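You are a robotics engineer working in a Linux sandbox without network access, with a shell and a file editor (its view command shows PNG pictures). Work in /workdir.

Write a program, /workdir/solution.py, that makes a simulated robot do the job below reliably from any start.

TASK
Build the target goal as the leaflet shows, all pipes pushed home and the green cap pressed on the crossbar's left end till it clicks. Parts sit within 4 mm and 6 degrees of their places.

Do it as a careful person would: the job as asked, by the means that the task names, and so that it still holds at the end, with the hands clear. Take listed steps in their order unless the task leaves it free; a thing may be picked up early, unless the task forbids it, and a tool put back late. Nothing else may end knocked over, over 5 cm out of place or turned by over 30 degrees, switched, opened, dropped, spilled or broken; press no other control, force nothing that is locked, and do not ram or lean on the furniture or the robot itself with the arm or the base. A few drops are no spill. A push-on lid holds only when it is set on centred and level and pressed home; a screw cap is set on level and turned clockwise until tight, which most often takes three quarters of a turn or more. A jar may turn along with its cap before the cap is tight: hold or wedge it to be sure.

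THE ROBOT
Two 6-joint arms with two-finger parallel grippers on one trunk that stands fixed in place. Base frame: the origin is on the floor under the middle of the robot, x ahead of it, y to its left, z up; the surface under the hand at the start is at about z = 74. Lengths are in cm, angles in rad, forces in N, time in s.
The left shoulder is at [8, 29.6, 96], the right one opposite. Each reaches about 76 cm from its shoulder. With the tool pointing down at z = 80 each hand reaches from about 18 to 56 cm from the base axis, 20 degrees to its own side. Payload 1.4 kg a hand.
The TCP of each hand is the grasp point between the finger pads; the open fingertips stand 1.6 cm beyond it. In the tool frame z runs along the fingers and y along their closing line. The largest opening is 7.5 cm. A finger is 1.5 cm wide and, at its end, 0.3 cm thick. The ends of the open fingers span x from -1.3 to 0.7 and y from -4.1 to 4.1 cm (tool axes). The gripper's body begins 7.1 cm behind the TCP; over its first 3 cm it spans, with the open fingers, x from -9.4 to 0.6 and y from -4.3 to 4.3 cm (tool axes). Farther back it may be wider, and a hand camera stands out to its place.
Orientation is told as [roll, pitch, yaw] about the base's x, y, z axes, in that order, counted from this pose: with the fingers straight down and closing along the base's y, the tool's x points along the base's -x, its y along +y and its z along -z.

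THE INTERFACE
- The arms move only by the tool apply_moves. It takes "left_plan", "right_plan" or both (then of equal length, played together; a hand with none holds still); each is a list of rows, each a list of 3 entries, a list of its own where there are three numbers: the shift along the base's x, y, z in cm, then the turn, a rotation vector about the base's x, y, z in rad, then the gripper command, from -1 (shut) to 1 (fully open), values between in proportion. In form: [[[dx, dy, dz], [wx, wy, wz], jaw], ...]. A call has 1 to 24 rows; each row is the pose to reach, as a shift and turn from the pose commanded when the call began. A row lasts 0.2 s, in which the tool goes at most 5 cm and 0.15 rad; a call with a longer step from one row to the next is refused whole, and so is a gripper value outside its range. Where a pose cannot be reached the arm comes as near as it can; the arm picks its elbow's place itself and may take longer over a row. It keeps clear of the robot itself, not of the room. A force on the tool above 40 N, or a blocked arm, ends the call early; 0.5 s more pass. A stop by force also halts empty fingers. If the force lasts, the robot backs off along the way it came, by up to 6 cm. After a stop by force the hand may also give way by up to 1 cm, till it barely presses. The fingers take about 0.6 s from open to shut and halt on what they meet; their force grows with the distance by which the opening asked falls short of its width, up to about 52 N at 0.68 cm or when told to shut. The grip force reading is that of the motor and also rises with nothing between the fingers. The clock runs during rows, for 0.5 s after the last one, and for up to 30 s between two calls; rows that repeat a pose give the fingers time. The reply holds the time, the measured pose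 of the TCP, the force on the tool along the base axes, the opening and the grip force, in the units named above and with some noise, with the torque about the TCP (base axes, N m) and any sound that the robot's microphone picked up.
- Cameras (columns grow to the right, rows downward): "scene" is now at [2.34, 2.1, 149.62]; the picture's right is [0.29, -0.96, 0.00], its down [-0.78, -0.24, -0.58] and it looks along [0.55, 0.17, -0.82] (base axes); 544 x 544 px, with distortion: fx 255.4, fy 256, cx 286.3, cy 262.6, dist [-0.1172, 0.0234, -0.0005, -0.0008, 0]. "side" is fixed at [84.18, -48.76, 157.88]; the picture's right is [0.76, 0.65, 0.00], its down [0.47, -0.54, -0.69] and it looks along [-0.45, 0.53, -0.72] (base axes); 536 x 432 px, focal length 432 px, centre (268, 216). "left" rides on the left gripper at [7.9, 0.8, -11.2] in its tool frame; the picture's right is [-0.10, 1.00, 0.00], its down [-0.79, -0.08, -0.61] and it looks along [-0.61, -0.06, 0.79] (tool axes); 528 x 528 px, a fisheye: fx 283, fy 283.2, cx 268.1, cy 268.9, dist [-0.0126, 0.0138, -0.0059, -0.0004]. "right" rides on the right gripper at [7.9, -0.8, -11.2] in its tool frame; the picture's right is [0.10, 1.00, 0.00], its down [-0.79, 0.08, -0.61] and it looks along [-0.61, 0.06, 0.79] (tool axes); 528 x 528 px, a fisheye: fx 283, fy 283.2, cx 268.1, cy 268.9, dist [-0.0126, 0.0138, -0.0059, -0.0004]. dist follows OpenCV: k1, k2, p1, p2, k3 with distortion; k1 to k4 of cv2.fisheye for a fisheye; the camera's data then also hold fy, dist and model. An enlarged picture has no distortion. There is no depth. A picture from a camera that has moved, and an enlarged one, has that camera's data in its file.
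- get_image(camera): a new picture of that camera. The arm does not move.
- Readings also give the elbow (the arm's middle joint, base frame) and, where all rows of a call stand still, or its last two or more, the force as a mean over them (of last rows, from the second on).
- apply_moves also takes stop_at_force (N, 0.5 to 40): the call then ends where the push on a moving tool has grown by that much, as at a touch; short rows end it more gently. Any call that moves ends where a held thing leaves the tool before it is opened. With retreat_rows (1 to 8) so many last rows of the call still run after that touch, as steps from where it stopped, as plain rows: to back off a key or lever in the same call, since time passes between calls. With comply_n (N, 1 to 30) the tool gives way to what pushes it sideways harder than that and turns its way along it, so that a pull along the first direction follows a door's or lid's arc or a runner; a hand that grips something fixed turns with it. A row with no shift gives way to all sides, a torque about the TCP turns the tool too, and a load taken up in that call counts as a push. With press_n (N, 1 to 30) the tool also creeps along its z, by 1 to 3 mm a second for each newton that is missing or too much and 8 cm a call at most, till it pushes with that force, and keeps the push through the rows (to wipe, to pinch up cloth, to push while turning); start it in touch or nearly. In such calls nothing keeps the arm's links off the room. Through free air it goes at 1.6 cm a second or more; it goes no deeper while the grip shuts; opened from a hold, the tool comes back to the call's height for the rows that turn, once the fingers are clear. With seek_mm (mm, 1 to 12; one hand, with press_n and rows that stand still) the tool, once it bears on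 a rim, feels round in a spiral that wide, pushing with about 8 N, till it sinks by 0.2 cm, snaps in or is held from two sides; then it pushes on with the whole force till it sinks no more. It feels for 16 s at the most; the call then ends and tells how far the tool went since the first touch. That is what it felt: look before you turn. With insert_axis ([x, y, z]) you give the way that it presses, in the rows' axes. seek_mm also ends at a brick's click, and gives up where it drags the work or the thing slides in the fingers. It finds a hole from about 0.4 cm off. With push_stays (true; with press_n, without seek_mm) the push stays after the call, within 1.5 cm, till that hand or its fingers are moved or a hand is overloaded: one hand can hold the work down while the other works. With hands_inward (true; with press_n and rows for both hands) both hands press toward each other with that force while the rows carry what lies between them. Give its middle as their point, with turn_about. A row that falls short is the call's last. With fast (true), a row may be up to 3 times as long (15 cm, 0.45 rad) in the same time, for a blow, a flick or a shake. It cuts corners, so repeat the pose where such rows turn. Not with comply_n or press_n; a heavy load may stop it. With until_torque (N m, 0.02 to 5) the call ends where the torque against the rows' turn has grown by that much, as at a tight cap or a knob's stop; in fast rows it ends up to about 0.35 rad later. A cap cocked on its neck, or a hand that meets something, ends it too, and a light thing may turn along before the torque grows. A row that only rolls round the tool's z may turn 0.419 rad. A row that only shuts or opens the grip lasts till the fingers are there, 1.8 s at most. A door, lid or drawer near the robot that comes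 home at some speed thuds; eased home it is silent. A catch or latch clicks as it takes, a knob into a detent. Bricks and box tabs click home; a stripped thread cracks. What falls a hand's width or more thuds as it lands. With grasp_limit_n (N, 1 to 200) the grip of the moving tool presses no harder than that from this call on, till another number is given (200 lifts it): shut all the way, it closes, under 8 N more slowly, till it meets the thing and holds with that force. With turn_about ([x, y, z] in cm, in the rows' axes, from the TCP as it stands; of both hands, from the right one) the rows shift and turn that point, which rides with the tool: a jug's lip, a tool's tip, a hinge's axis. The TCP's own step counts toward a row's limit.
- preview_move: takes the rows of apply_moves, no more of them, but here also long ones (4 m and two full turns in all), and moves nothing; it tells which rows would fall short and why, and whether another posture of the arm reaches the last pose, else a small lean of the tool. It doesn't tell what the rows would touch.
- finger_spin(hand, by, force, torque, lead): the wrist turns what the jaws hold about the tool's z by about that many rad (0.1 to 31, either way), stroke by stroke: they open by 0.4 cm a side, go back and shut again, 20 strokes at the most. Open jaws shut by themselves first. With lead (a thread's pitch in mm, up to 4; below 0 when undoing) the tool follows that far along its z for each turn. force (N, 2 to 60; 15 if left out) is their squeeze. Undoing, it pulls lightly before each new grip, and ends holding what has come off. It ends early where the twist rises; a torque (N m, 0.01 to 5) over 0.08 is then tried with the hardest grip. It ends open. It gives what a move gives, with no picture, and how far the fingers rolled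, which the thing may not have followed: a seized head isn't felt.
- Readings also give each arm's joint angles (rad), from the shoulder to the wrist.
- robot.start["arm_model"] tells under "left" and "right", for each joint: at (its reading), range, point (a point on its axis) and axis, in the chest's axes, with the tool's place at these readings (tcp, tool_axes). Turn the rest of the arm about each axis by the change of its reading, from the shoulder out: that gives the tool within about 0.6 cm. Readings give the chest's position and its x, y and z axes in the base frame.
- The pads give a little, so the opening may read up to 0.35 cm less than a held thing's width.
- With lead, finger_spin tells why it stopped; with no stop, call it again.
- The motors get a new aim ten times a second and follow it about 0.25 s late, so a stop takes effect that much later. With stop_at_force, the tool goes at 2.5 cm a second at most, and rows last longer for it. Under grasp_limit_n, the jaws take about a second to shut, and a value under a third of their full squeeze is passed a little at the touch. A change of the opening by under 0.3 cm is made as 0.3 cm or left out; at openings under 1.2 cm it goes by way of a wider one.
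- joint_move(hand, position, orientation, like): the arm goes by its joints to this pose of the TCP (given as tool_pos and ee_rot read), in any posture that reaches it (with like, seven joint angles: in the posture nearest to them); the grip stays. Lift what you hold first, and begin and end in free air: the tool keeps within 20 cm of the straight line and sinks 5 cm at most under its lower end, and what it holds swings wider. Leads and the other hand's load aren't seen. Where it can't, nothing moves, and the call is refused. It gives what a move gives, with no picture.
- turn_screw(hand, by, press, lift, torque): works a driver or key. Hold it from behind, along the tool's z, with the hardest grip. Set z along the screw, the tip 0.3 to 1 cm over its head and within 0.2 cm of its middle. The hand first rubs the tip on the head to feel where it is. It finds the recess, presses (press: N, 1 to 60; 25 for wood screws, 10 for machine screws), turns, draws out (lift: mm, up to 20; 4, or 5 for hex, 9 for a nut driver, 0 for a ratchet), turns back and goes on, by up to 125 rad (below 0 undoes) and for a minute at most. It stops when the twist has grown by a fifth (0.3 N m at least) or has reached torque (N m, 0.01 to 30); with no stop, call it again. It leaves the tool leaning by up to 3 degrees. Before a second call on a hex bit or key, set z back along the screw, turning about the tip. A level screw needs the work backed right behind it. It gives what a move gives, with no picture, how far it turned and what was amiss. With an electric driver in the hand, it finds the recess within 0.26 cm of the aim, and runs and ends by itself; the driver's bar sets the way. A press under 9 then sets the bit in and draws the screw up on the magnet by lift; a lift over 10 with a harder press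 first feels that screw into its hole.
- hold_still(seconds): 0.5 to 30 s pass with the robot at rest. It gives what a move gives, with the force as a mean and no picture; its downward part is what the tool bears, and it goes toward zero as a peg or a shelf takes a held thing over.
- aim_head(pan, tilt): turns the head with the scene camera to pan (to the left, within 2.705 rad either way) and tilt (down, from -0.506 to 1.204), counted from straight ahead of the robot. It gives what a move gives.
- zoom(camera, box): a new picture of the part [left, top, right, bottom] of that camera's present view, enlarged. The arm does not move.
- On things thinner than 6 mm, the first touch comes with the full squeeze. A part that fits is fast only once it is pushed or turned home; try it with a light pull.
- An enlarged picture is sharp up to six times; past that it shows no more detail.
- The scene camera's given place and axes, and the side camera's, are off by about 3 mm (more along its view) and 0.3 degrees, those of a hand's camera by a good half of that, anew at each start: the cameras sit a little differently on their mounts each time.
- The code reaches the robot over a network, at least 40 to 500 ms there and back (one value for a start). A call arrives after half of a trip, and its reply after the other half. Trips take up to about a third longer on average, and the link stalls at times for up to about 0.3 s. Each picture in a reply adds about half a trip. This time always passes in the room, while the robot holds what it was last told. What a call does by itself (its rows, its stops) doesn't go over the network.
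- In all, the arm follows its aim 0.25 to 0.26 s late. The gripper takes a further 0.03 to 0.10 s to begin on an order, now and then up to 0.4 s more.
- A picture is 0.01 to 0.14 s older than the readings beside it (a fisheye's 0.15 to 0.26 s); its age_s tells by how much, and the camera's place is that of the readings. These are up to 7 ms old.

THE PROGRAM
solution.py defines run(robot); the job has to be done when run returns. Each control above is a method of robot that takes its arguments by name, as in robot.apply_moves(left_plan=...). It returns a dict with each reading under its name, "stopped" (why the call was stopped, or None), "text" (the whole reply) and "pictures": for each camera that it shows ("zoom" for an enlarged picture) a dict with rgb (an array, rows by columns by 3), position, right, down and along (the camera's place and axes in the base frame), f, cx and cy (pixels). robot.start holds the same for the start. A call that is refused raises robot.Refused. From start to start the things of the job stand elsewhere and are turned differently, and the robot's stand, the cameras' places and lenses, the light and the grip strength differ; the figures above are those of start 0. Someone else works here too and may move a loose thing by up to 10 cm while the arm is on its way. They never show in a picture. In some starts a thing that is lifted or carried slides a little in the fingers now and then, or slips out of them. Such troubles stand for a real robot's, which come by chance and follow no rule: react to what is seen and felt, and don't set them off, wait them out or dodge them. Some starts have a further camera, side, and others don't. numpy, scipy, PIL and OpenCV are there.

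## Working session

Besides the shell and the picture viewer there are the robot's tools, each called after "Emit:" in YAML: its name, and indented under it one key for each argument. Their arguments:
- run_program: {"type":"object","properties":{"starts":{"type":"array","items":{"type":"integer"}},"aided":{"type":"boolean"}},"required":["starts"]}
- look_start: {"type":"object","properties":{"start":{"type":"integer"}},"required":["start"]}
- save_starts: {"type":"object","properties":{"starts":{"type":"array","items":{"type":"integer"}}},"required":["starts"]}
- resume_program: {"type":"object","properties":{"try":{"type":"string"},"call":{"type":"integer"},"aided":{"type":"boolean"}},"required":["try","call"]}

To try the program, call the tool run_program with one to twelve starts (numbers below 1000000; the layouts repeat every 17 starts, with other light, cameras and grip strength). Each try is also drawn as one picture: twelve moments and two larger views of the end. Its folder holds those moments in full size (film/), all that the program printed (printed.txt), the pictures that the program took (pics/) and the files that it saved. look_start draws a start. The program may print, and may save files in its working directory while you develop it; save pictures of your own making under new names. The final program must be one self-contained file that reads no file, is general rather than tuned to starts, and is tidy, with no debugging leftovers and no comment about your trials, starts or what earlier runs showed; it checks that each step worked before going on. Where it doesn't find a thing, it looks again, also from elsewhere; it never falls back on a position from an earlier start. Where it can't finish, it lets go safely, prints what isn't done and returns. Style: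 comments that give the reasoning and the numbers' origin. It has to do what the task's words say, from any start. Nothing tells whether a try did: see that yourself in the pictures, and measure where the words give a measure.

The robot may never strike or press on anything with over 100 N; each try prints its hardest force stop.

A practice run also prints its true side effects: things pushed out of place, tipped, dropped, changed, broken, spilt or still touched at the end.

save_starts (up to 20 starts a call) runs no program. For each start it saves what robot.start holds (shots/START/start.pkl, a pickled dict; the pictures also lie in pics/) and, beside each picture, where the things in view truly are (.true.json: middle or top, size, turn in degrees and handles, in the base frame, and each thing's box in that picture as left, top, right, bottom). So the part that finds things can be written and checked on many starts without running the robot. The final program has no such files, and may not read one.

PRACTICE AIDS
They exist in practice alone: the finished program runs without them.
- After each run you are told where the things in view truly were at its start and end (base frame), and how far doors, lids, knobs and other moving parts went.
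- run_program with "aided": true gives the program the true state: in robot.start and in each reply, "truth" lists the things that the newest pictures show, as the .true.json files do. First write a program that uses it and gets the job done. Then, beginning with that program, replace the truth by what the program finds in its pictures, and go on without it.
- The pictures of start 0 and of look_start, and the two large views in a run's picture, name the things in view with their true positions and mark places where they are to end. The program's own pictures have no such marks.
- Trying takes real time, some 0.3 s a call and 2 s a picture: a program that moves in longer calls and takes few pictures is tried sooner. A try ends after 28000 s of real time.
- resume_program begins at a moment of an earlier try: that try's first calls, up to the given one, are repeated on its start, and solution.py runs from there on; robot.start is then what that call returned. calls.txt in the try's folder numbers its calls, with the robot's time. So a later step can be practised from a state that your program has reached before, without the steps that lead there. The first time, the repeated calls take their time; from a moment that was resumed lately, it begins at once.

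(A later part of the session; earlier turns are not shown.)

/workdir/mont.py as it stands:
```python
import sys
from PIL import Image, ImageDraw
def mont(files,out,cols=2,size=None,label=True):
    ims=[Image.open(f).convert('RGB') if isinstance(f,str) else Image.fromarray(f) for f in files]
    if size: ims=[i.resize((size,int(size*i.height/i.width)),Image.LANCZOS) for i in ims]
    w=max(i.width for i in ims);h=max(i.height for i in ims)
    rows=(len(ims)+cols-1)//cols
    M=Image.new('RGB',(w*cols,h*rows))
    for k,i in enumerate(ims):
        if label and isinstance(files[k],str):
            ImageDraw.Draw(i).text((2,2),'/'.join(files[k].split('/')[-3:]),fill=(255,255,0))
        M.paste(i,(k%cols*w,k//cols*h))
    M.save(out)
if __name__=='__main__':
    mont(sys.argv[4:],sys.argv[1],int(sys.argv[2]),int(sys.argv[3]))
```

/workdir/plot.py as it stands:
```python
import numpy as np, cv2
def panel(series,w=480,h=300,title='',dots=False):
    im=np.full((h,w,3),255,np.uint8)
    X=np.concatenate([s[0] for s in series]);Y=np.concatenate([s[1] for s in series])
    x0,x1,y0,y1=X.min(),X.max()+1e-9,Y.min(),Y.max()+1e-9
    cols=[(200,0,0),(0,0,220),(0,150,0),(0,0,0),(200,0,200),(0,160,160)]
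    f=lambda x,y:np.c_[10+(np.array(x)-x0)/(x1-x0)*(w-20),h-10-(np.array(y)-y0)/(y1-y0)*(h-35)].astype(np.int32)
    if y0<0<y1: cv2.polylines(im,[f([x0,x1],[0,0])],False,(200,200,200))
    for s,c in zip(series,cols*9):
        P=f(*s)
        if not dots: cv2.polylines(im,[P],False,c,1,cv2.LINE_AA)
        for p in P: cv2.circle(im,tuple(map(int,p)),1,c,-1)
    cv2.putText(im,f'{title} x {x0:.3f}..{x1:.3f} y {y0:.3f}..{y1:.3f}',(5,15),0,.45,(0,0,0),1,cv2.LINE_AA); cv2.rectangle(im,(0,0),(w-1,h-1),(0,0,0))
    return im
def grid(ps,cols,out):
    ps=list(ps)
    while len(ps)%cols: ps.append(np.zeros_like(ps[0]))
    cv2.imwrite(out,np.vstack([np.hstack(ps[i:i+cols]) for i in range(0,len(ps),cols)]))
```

View /workdir/start0/pics/000_side.png

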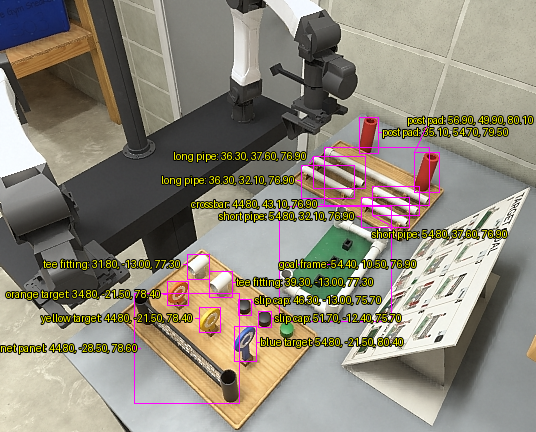

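```bash
cd /workdir && cat runs/011_start10/log.txt | cut -c1-220 | tail -n 90; ls runs/011_start10 | head -80; cat runs/011_start10/printed.txt | head
```

```text
  42 #22 route short pipe [55.97 17.67 76.89] pick right at[-0.1  0.   9.1] z[-0.9  0.  -0.5] x[-0.5  0.   0.9] w2.1 0.6s
  47 #24   move right 34 [51.18 14.83 79.57] err [ 0.02 -0.14 -0.01] dq [  982  1643  -572 -1322  -159  1012] e [-1 -2  0  9  3  0] F [0. 0. 1.]
  48 #25   view right f615 crossba:0.82 longpip:0.95 shortpi:0.66 shortpi:0.81
  50 #26   move right 5 [53.52 17.84 78.  ] err [0.07 0.08 0.41] dq [  14  188 -308  100    7   10] e [ 0 -8  5 -6  0  2] F [-0.  0. -1.]
  50 #27   view right f525 crossba:0.87 longpip:0.87 shortpi:0.57 shortpi:0.89
  51 #28   move right 1 [53.55 17.83 78.07] err [0.08 0.06 0.5 ] dq [ 0  9 -8  7 -1 -2] e [ 0 -9  1  2  1  0] F [-1. -1.  1.]
  52 #29   view right f523 crossba:0.85 longpip:0.88 shortpi:0.60 shortpi:0.89
  54 #30   move right 1 [53.55 17.81 78.02] err [0.08 0.04 0.45] dq [ 0 10 -2 -1 -1  1] e [ 0 -9  2  1  1  0] F [ 0. -0. -0.]
  54 #31   view right f524 crossba:0.85 longpip:0.88 shortpi:0.61 shortpi:0.87
  57 #32   move right 1 [53.58 17.85 78.09] err [0.1  0.07 0.51] dq [ 0  9 -2  0 -1  0] e [ 0 -9  2  0  1  0] F [-1.  0.  0.]
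  58 #33   grip right (0, 200) 2.04 54.1
  61 #34   move right 6 [53.39 17.59 81.7 ] err [-0.16 -0.1  -0.7 ] dq [ -1 -92  -6  97   0   0] e [ 1  8  7 -5  0  0] F [-0. -0.  0.]
  62 #34 route short pipe [55.87 18.11 81.15] fit   0.2s
  62 #34 CHECKPOINT held
  73 #36   move right 22 [ 50.08 -18.37  90.77] err [-0.14  0.11 -0.6 ] dq [  -70  -461   658   592  1185 -2690] e [  3  12  -4   9 -13  13] F [ 1. -1. -1.]
  74 #37   view right f283 frame:0.73 net:0.74 yellowt:0.45 bluetar:0.52 oranget:0.61 shortpi:0.80 tee:0.50 tee:0.63 blackca:0.89 blackca:0.88
  82 #39   move left 30 [59.82 -0.78 90.37] err [-0.06  0.1  -0.07] dq [  621  1548  -719 -1163  -950  -651] e [ 0 -2  1 11  6  3] F [0. 0. 0.]
  83 #40   view left f283 frame:0.75 net:0.77 yellowt:0.13 bluetar:0.28 oranget:0.68 shortpi:0.66 tee:0.88 tee:0.41 blackca:0.91 blackca:0.67
  85 #42   view right f1646 frame:0.59 shortpi:0.70
  86 #43   view left f1001 frame:0.78 shortpi:0.96
  86 #43 OFFSET [-0.39  0.22  4.69] [ 0.31  0.65 -0.  ] doubt [0.01 0.02 0.02 0.13 0.11 2.22]
  88 #44   move right 5 [ 50.55 -18.16  89.87] err [ 0.05  0.13 -0.09] dq [  0  32   0 -48  29 -11] e [  0  -4   0  -3 -16  -5] F [ 0. -1. -1.]
  88 #44 predict 4 [0.27 0.24] [0.18 0.49 3.89] [ 0.08 -0.28  0.  ]
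  89 #45   view right f1646 frame:0.83 shortpi:0.85
  90 #46   view left f1096 frame:0.84 shortpi:0.88
  90 #46 OFFSET [0.17 0.4  3.86] [ 0.03 -0.16  0.  ] doubt [0.01 0.02 0.02 0.15 0.11 2.21]
  92 #47   move right 3 [ 50.46 -18.29  89.27] err [ 0.03  0.1  -0.1 ] dq [ 0 17  0  0 13 16] e [  0  -3   0   0 -13  -9] F [-1.  0. -0.]
  92 #47 predict 3.4 [0.11 0.1 ] [0.02 0.28 3.3 ] [-0.24  0.18  0.  ]
  93 #48   view right f1646 frame:0.60 shortpi:0.88
  94 #49   view left f1108 frame:0.82 shortpi:0.88
  94 #49 OFFSET [0.04 0.29 3.32] [-0.25  0.17  0.  ] doubt [0.01 0.01 0.02 0.15 0.1  2.2 ]
  95 #50   move right 1 [ 50.48 -18.29  89.27] err [-0.    0.07 -0.2 ] dq [ 0  0  0  0 12  4] e [  0   0   0   0 -12  -4] F [-0. -0.  0.]
  95 #50 predict 3.4 [0.12 0.1 ] [0.04 0.29 3.32] [-0.25  0.17  0.  ]
  96 #51   view right f1646 frame:0.58 shortpi:0.87
  97 #52   view left f1108 frame:0.87 shortpi:0.88
  97 #52 OFFSET [0.04 0.29 3.33] [-0.25  0.16  0.  ] doubt [0.01 0.01 0.01 0.15 0.1  2.19]
  99 #53   move right 1 [ 50.45 -18.31  89.18] err [-0.01  0.07 -0.14] dq [ 0  4  0  0 13  9] e [  0  -2   0   0 -13   0] F [-0.  1. -1.]
  99 #53 predict 3.4 [0.12 0.1 ] [0.03 0.29 3.25] [-0.01 -0.07  0.  ]
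 100 #54   view right f1646 frame:0.63 shortpi:0.88
 101 #55   view left f1108 frame:0.86 shortpi:0.92
 101 #55 OFFSET [0.03 0.29 3.25] [-0.02 -0.07  0.  ] doubt [0.01 0.01 0.02 0.15 0.1  2.19]
 102 #56   move right 1 [ 50.46 -18.31  89.17] err [-0.02  0.06 -0.22] dq [ 0  0  0  0 13  0] e [  0   0   0   0 -13   0] F [ 1.  1. -0.]
 102 #56 predict 3.4 [0.12 0.1 ] [0.03 0.3  3.25] [-0.02 -0.07  0.  ]
 103 #57   view right f1646 frame:0.63 shortpi:0.88
 104 #58   view left f1105 frame:0.85 shortpi:0.89
 104 #58 OFFSET [0.03 0.3  3.25] [-0.02 -0.07  0.  ] doubt [0.01 0.01 0.01 0.15 0.1  2.17]
 106 #59   move right 2 [ 50.41 -18.38  88.83] err [0.04 0.01 0.31] dq [ 0 16  0  0  0  0] e [ 0 -6  0  0  4  0] F [0. 0. 0.]
 107 #60   view right f1646 frame:0.63 shortpi:0.79
 108 #61   view left f1097 frame:0.87 shortpi:0.93
 108 #61 OFFSET [-0.05  0.15  2.93] [-0.56  0.22  0.  ] doubt [0.01 0.02 0.03 0.16 0.1  2.17]
 111 #62   move right 5 [ 50.3  -18.59  88.55] err [-0.01 -0.07  1.16] dq [  0  41   0 -25  10  29] e [  2 -16   0  15  32   0] F [-2.  0.  3.]
 111 #62 predict 1.5 [ 0.16 -0.28  2.68] [-1.9  -1.77  0.  ]
 112 #63   view right f1643 frame:0.23 shortpi:0.84
 113 #64   view left f1099 frame:0.86 shortpi:0.92
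 113 #64 OFFSET [ 0.03 -0.25  2.67] [-1.91 -1.75  0.  ] doubt [0.02 0.05 0.05 0.17 0.11 2.12]
 117 #65   move right 7 [ 50.23 -18.48  88.35] err [-0.19  0.15  2.44] dq [ -9  48   0 -52 -45  -4] e [ 11 -38  -1  48  57  -6] F [-6. -0.  7.]
 117 #65 predict 0 [ 0.03 -0.35  2.51] [-2.98 -1.63  0.  ]
 118 #66   view right f1646 frame:0.68 shortpi:0.84
 119 #67   view left f1094 frame:0.81 shortpi:0.90
 119 #67 OFFSET [ 0.07 -0.1   2.54] [-2.76 -1.59  0.  ] doubt [0.01 0.02 0.05 0.17 0.1  2.12]
 121 #68 push 5 [-1.91  1.29  6.69] [-0.   -0.01  2.51]
 122 #69   view right f1646 frame:0.68 shortpi:0.84
 123 #70   view left f1091 frame:0.81 shortpi:0.92
 123 #70 OFFSET [ 0.06 -0.07  2.62] [-2.72 -1.55  0.  ] doubt [0.01 0.02 0.08 0.21 0.13 2.13]
 125 #71 push 10 [-0.26  0.44  7.68] [-0.03  0.04  2.47]
 126 #72   view right f1646 frame:0.69 shortpi:0.84
 127 #73   view left f1087 frame:0.82 shortpi:0.95
 127 #73 OFFSET [ 0.06 -0.07  2.63] [-2.61 -1.58  0.  ] doubt [0.01 0.02 0.08 0.23 0.13 2.14]
 128 #74 push 15 [ 1.83 -1.04 10.94] [-0.15  0.    2.21]
 129 #75   view right f1646 frame:0.70 shortpi:0.81
 130 #76   view left f1082 frame:0.76 shortpi:0.91
 130 #76 OFFSET [ 0.04 -0.07  2.48] [-2.43 -1.39  0.  ] doubt [0.01 0.02 0.08 0.23 0.14 2.13]
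 132 #77 push 20 [ 2.02 -0.77 14.45] [-0.06  0.04  1.94]
 133 #78   view right f1648 frame:0.69 shortpi:0.78
 134 #79   view left f1080 frame:0.79 shortpi:0.88
 134 #79 OFFSET [ 0.03 -0.07  2.07] [-1.81 -0.94  0.  ] doubt [0.01 0.02 0.09 0.24 0.14 2.13]
 136 #80 push 25 [ 4.97 -1.65 15.5 ] [-0.23  0.15  0.27]
 137 #81   view right f1653 frame:0.78 shortpi:0.88
 138 #82   view left f1047 frame:0.82 shortpi:0.86
 138 #82 OFFSET [-0.04  0.2  -0.09] [ 0.42  0.7  -0.  ] doubt [0.02 0.03 0.12 0.29 0.18 2.14]
 140 #83 push 30 [ 4.74 -1.43 19.61] [-0.24  0.2  -0.58]
 141 #84   view right f1653 frame:0.56 shortpi:0.89
 142 #85   view left f1028 frame:0.83 shortpi:0.80
 142 #85 OFFSET [-0.04  0.17 -0.64] [ 0.88  1.05 -0.  ] doubt [0.02 0.03 0.13 0.32 0.21 2.15]
 146 #86 push 0 [ 1.28  0.01 -3.67] [0.25 0.01 0.31]
 146 #87   view right f1653 frame:0.58 shortpi:0.85
 147 #88   view left f1052 frame:0.23 shortpi:0.21
 147 #88 OFFSET [ 0.04 -0.06  0.25] [ 0.2   0.19 -0.  ] doubt [0.03 0.04 0.12 0.32 0.27 2.15]
 149 #89   grip right (3.8099999999999996,) 3.81 0.0
 150 #90   move right 4 [ 48.1  -15.52  88.34] err [ 0.12  0.13 -0.16] dq [ 94 -15 -83 253  -1 181] e [ 1  6 -3 -9  1 -7] F [-0.  1. -1.]
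calls.pkl
calls.txt
cp_0022.pkl
cp_0034.pkl
film
film.png
log.txt
ov_0001.jpg
ov_0002.jpg
ov_0006.jpg
ov_0007.jpg
ov_0010.jpg
ov_0013.jpg
ov_0015.jpg
ov_0018.jpg
ov_0021.jpg
ov_0025.jpg
ov_0027.jpg
ov_0029.jpg
ov_0031.jpg
ov_0037.jpg
ov_0040.jpg
ov_0041.jpg
ov_0042.jpg
ov_0043.jpg
ov_0045.jpg
ov_0046.jpg
ov_0048.jpg
ov_0049.jpg
ov_0051.jpg
ov_0052.jpg
ov_0054.jpg
ov_0055.jpg
ov_0057.jpg
ov_0058.jpg
ov_0060.jpg
ov_0061.jpg
ov_0063.jpg
ov_0064.jpg
ov_0066.jpg
ov_0067.jpg
ov_0069.jpg
ov_0070.jpg
ov_0072.jpg
ov_0073.jpg
ov_0075.jpg
ov_0076.jpg
ov_0078.jpg
ov_0079.jpg
ov_0081.jpg
ov_0082.jpg
ov_0084.jpg
ov_0085.jpg
ov_0087.jpg
ov_0088.jpg
ov_0091.jpg
pics
printed.txt
solution.py
solution_used.py
start.pkl
```

```bash
cd /workdir && cat > tmp/a1.py <<'E'
from dev import *
calls,M=pickle.load(open('runs/011_start10/calls.pkl','rb'))
print(calls[79][3]['text']); print(calls[79][3].keys())
for name,c,post,q,mot,w,n in M:
    d=post[-1]-(post[-2] if len(post)>1 else c[0])
    print(n,name[0],'way',np.sign(np.round(d,4)).astype(int),'e*way',((q-post[-1])*np.sign(d)*1e3).round().astype(int),'w',w.round(2),'q',mot.round(2))
E
PYTHONPATH=. python3 tmp/a1.py; cat runs/011_start10/calls.txt | tail -5
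```

```text
87 129.4 s zoom
88 129.8 s zoom
89 131.5 s apply_moves
90 133.6 s apply_moves
91 133.7 s zoomTraceback (most recent call last):
  File "/workdir/tmp/a1.py", line 1, in <module>
    from dev import *
  File "/workdir/dev.py", line 5, in <module>
    for _f in sorted(glob.glob('/workdir/src/*.py')): exec(compile(open(_f).read(),_f,'exec'))
                                                      ~~~~^^^^^^^^^^^^^^^^^^^^^^^^^^^^^^^^^^^^
  File "/workdir/src/10_geometry.py", line 5, in <module>
    import cv2
ModuleNotFoundError: No module named 'cv2'
```

View /workdir/runs/011_start10/film.png

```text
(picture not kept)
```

```bash
cd /workdir && python3 - < tmp/a1.py
```

```text
clock: 124.3
left_tool_pos: [59.94, -0.54, 90.26]
left_ee_rot: [0.33, -1.217, -1.719]
left_force: [-1.0, -1.0, -1.0]
left_mean force: [-0.24, 0.21, 0.13]
left_wrist_torque: [0.01, 0.0, 0.03]
left_opening: 7.51
left_grip_force: 0.1
left_joint angles: [0.318, 0.929, 0.0, 1.192, 0.059, 0.611, -0.641]
left_elbow: [28.0, 22.68, 111.8]
right_tool_pos: [49.63, -18.3, 86.13]
right_ee_rot: [-0.133, 1.019, 2.107]
right_force: [5.6, -1.4, 14.9]
right_mean force: [4.97, -1.65, 15.5]
right_wrist_torque: [-0.3, -0.58, 0.01]
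right_opening: 2.01
right_grip_force: 54.4
right_joint angles: [0.635, 0.812, 0.0, 1.676, 0.564, 2.594, -1.597]
right_elbow: [22.98, -17.41, 114.2]
right joints allow a turn about the tool's z of: [3.84, -0.349]
chest position: [-0.0, 0.01, 95.99]
chest axes: [[1.0, 0.0, 0.0001], [0.0, 1.0, -0.0001], [-0.0001, 0.0001, 1.0]]
head pan, tilt: [-0.131, 1.019]
dict_keys(['stopped', 'text', 'clock', 'left_tool_pos', 'left_ee_rot', 'left_force', 'left_mean force', 'left_wrist_torque', 'left_opening', 'left_grip_force', 'left_joint angles', 'left_elbow', 'right_tool_pos', 'right_ee_rot', 'right_force', 'right_mean force', 'right_wrist_torque', 'right_opening', 'right_grip_force', 'right_joint angles', 'right_elbow', "right joints allow a turn about the tool's z of", 'chest position', 'chest axes', 'head pan, tilt', 'truth', 'pictures'])
3 l way [-1 -1  1 -1 -1 -1] e*way [ 1  1 -2 -4  0  1] w [ 0.    0.89  6.01  1.06  0.   -0.  ] q [-0.31 -0.6   1.89  1.22  1.56  0.  ]
4 r way [-1 -1  1 -1  1 -1] e*way [-1  4 -1 -2  0 -4] w [0.   0.87 6.01 1.07 0.   0.  ] q [-0.31 -0.61  1.9   1.19  1.57  0.04]
9 l way [ 1  1 -1 -1 -1 -1] e*way [-3 -6 -5  2 -3 -4] w [ 0.   11.23  6.36  0.95  0.32 -0.  ] q [ 0.48  0.56  1.57  0.41  0.74 -0.78]
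12 l way [-1 -1  1 -1  1  1] e*way [ 1  1  3  5 -4 -1] w [ 0.    5.72  6.09  1.32 -0.11  0.  ] q [ 0.42 -0.04  2.44 -0.16  1.91  0.26]
14 l way [-1 -1 -1  1 -1 -1] e*way [ 0  5 -4 -7 -1  0] w [ 0.    0.88  6.03  1.07 -0.   -0.  ] q [-0.31 -0.61  1.91  1.21  1.56  0.01]
17 r way [ 1  1 -1 -1 -1 -1] e*way [  1  -4  -1  -4 -11  -6] w [ 0.    9.92  5.95  0.59  0.42 -0.  ] q [ 0.22  0.46  1.68  0.65  0.64 -1.1 ]
20 r way [-1 -1  1 -1  1  1] e*way [ 0 -2 -1  2 -3 -3] w [0.   4.58 6.17 1.39 0.01 0.  ] q [-0.03 -0.18  2.55 -0.24  1.56  0.06]
22 r way [-1 -1 -1  1  1 -1] e*way [-7  2 -1 -6  1  2] w [ 0.    0.9   6.03  1.07 -0.    0.  ] q [-0.29 -0.61  1.9   1.18  1.58  0.04]
24 r way [ 1  1 -1 -1 -1  1] e*way [-1 -2  0 -9 -3  0] w [ 0.   13.94  6.14  1.31  0.05 -0.  ] q [ 0.69  1.04  1.32 -0.14  1.43  1.06]
26 r way [ 1  1 -1  1  1  1] e*way [ 0 -8 -5 -6  0  2] w [ 0.   14.98  6.47  1.33  0.05 -0.  ] q [ 0.71  1.22  1.02 -0.04  1.44  1.07]
28 r way [-1  1 -1  1 -1 -1] e*way [ 0 -9 -1  2 -1  0] w [ 0.   14.99  6.47  1.32  0.05  0.  ] q [ 0.71  1.22  1.01 -0.03  1.44  1.07]
30 r way [ 1  1 -1 -1 -1  1] e*way [ 0 -9 -2 -1 -1  0] w [ 0.   14.99  6.47  1.32  0.05 -0.  ] q [ 0.7   1.22  1.01 -0.04  1.44  1.07]
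32 r way [ 0  1 -1  0 -1  0] e*way [ 0 -9 -2  0 -1  0] w [ 0.   15.    6.48  1.33  0.05 -0.  ] q [ 0.7   1.22  1.01 -0.04  1.44  1.07]
34 r way [-1 -1 -1  1 -1 -1] e*way [-1 -8 -7 -5  0  0] w [ 0.   14.88  6.65  1.32  0.05 -0.  ] q [0.7  1.14 1.01 0.06 1.44 1.07]
36 r way [-1 -1  1  1  1 -1] e*way [ -3 -12  -4   9 -13 -13] w [ 0.   10.87  5.09  0.27 -0.47  0.  ] q [ 0.64  0.69  1.67  0.66  2.61 -1.61]
39 l way [ 1  1 -1 -1 -1 -1] e*way [  0  -2  -1 -11  -6  -3] w [ 0.   13.92  6.6   1.2   0.25  0.  ] q [ 0.32  0.93  1.19  0.06  0.61 -0.64]
44 r way [ 0  1  0 -1  1 -1] e*way [  0  -4   0   3 -16   5] w [ 0.   11.02  5.05  0.3  -0.47 -0.  ] q [ 0.64  0.72  1.67  0.61  2.62 -1.62]
47 r way [0 1 0 0 1 1] e*way [  0  -3   0   0 -13  -9] w [ 0.   11.05  4.98  0.28 -0.47 -0.  ] q [ 0.64  0.73  1.67  0.61  2.62 -1.62]
50 r way [0 0 0 0 1 1] e*way [  0   0   0   0 -12  -4] w [ 0.   11.05  4.98  0.28 -0.47  0.  ] q [ 0.64  0.73  1.67  0.61  2.62 -1.62]
53 r way [0 1 0 0 1 1] e*way [  0  -2   0   0 -13   0] w [ 0.   11.05  4.97  0.28 -0.47 -0.  ] q [ 0.64  0.74  1.67  0.61  2.62 -1.61]
56 r way [0 0 0 0 1 0] e*way [  0   0   0   0 -13   0] w [ 0.   11.05  4.97  0.28 -0.47 -0.  ] q [ 0.64  0.74  1.67  0.61  2.62 -1.61]
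59 r way [0 1 0 0 0 0] e*way [ 0 -6  0  0  0  0] w [ 0.   11.08  4.93  0.27 -0.47 -0.  ] q [ 0.64  0.74  1.67  0.61  2.62 -1.61]
62 r way [ 0  1  0 -1  1  1] e*way [  0 -16   0 -15  32   0] w [ 0.   11.14  4.82  0.25 -0.48  0.  ] q [ 0.64  0.77  1.67  0.6   2.67 -1.58]
65 r way [-1  1  0 -1 -1 -1] e*way [-11 -38   0 -48 -57   6] w [ 0.   11.16  4.78  0.24 -0.49  0.  ] q [ 0.64  0.78  1.67  0.6   2.68 -1.59]
90 r way [ 1 -1 -1  1 -1  1] e*way [ 1 -6  3 -9 -1 -7] w [ 0.   11.31  4.8   0.04 -0.47  0.  ] q [ 0.73  0.8   1.58  0.82  2.62 -1.41]
```

```bash
cd /workdir && python3 mont.py tmp/m.png 3 528 runs/011_start10/ov_0037.jpg runs/011_start10/ov_0040.jpg runs/011_start10/ov_0021.jpg runs/011_start10/ov_0027.jpg runs/011_start10/ov_0057.jpg runs/011_start10/ov_0058.jpg
```

```text
(no output)
```

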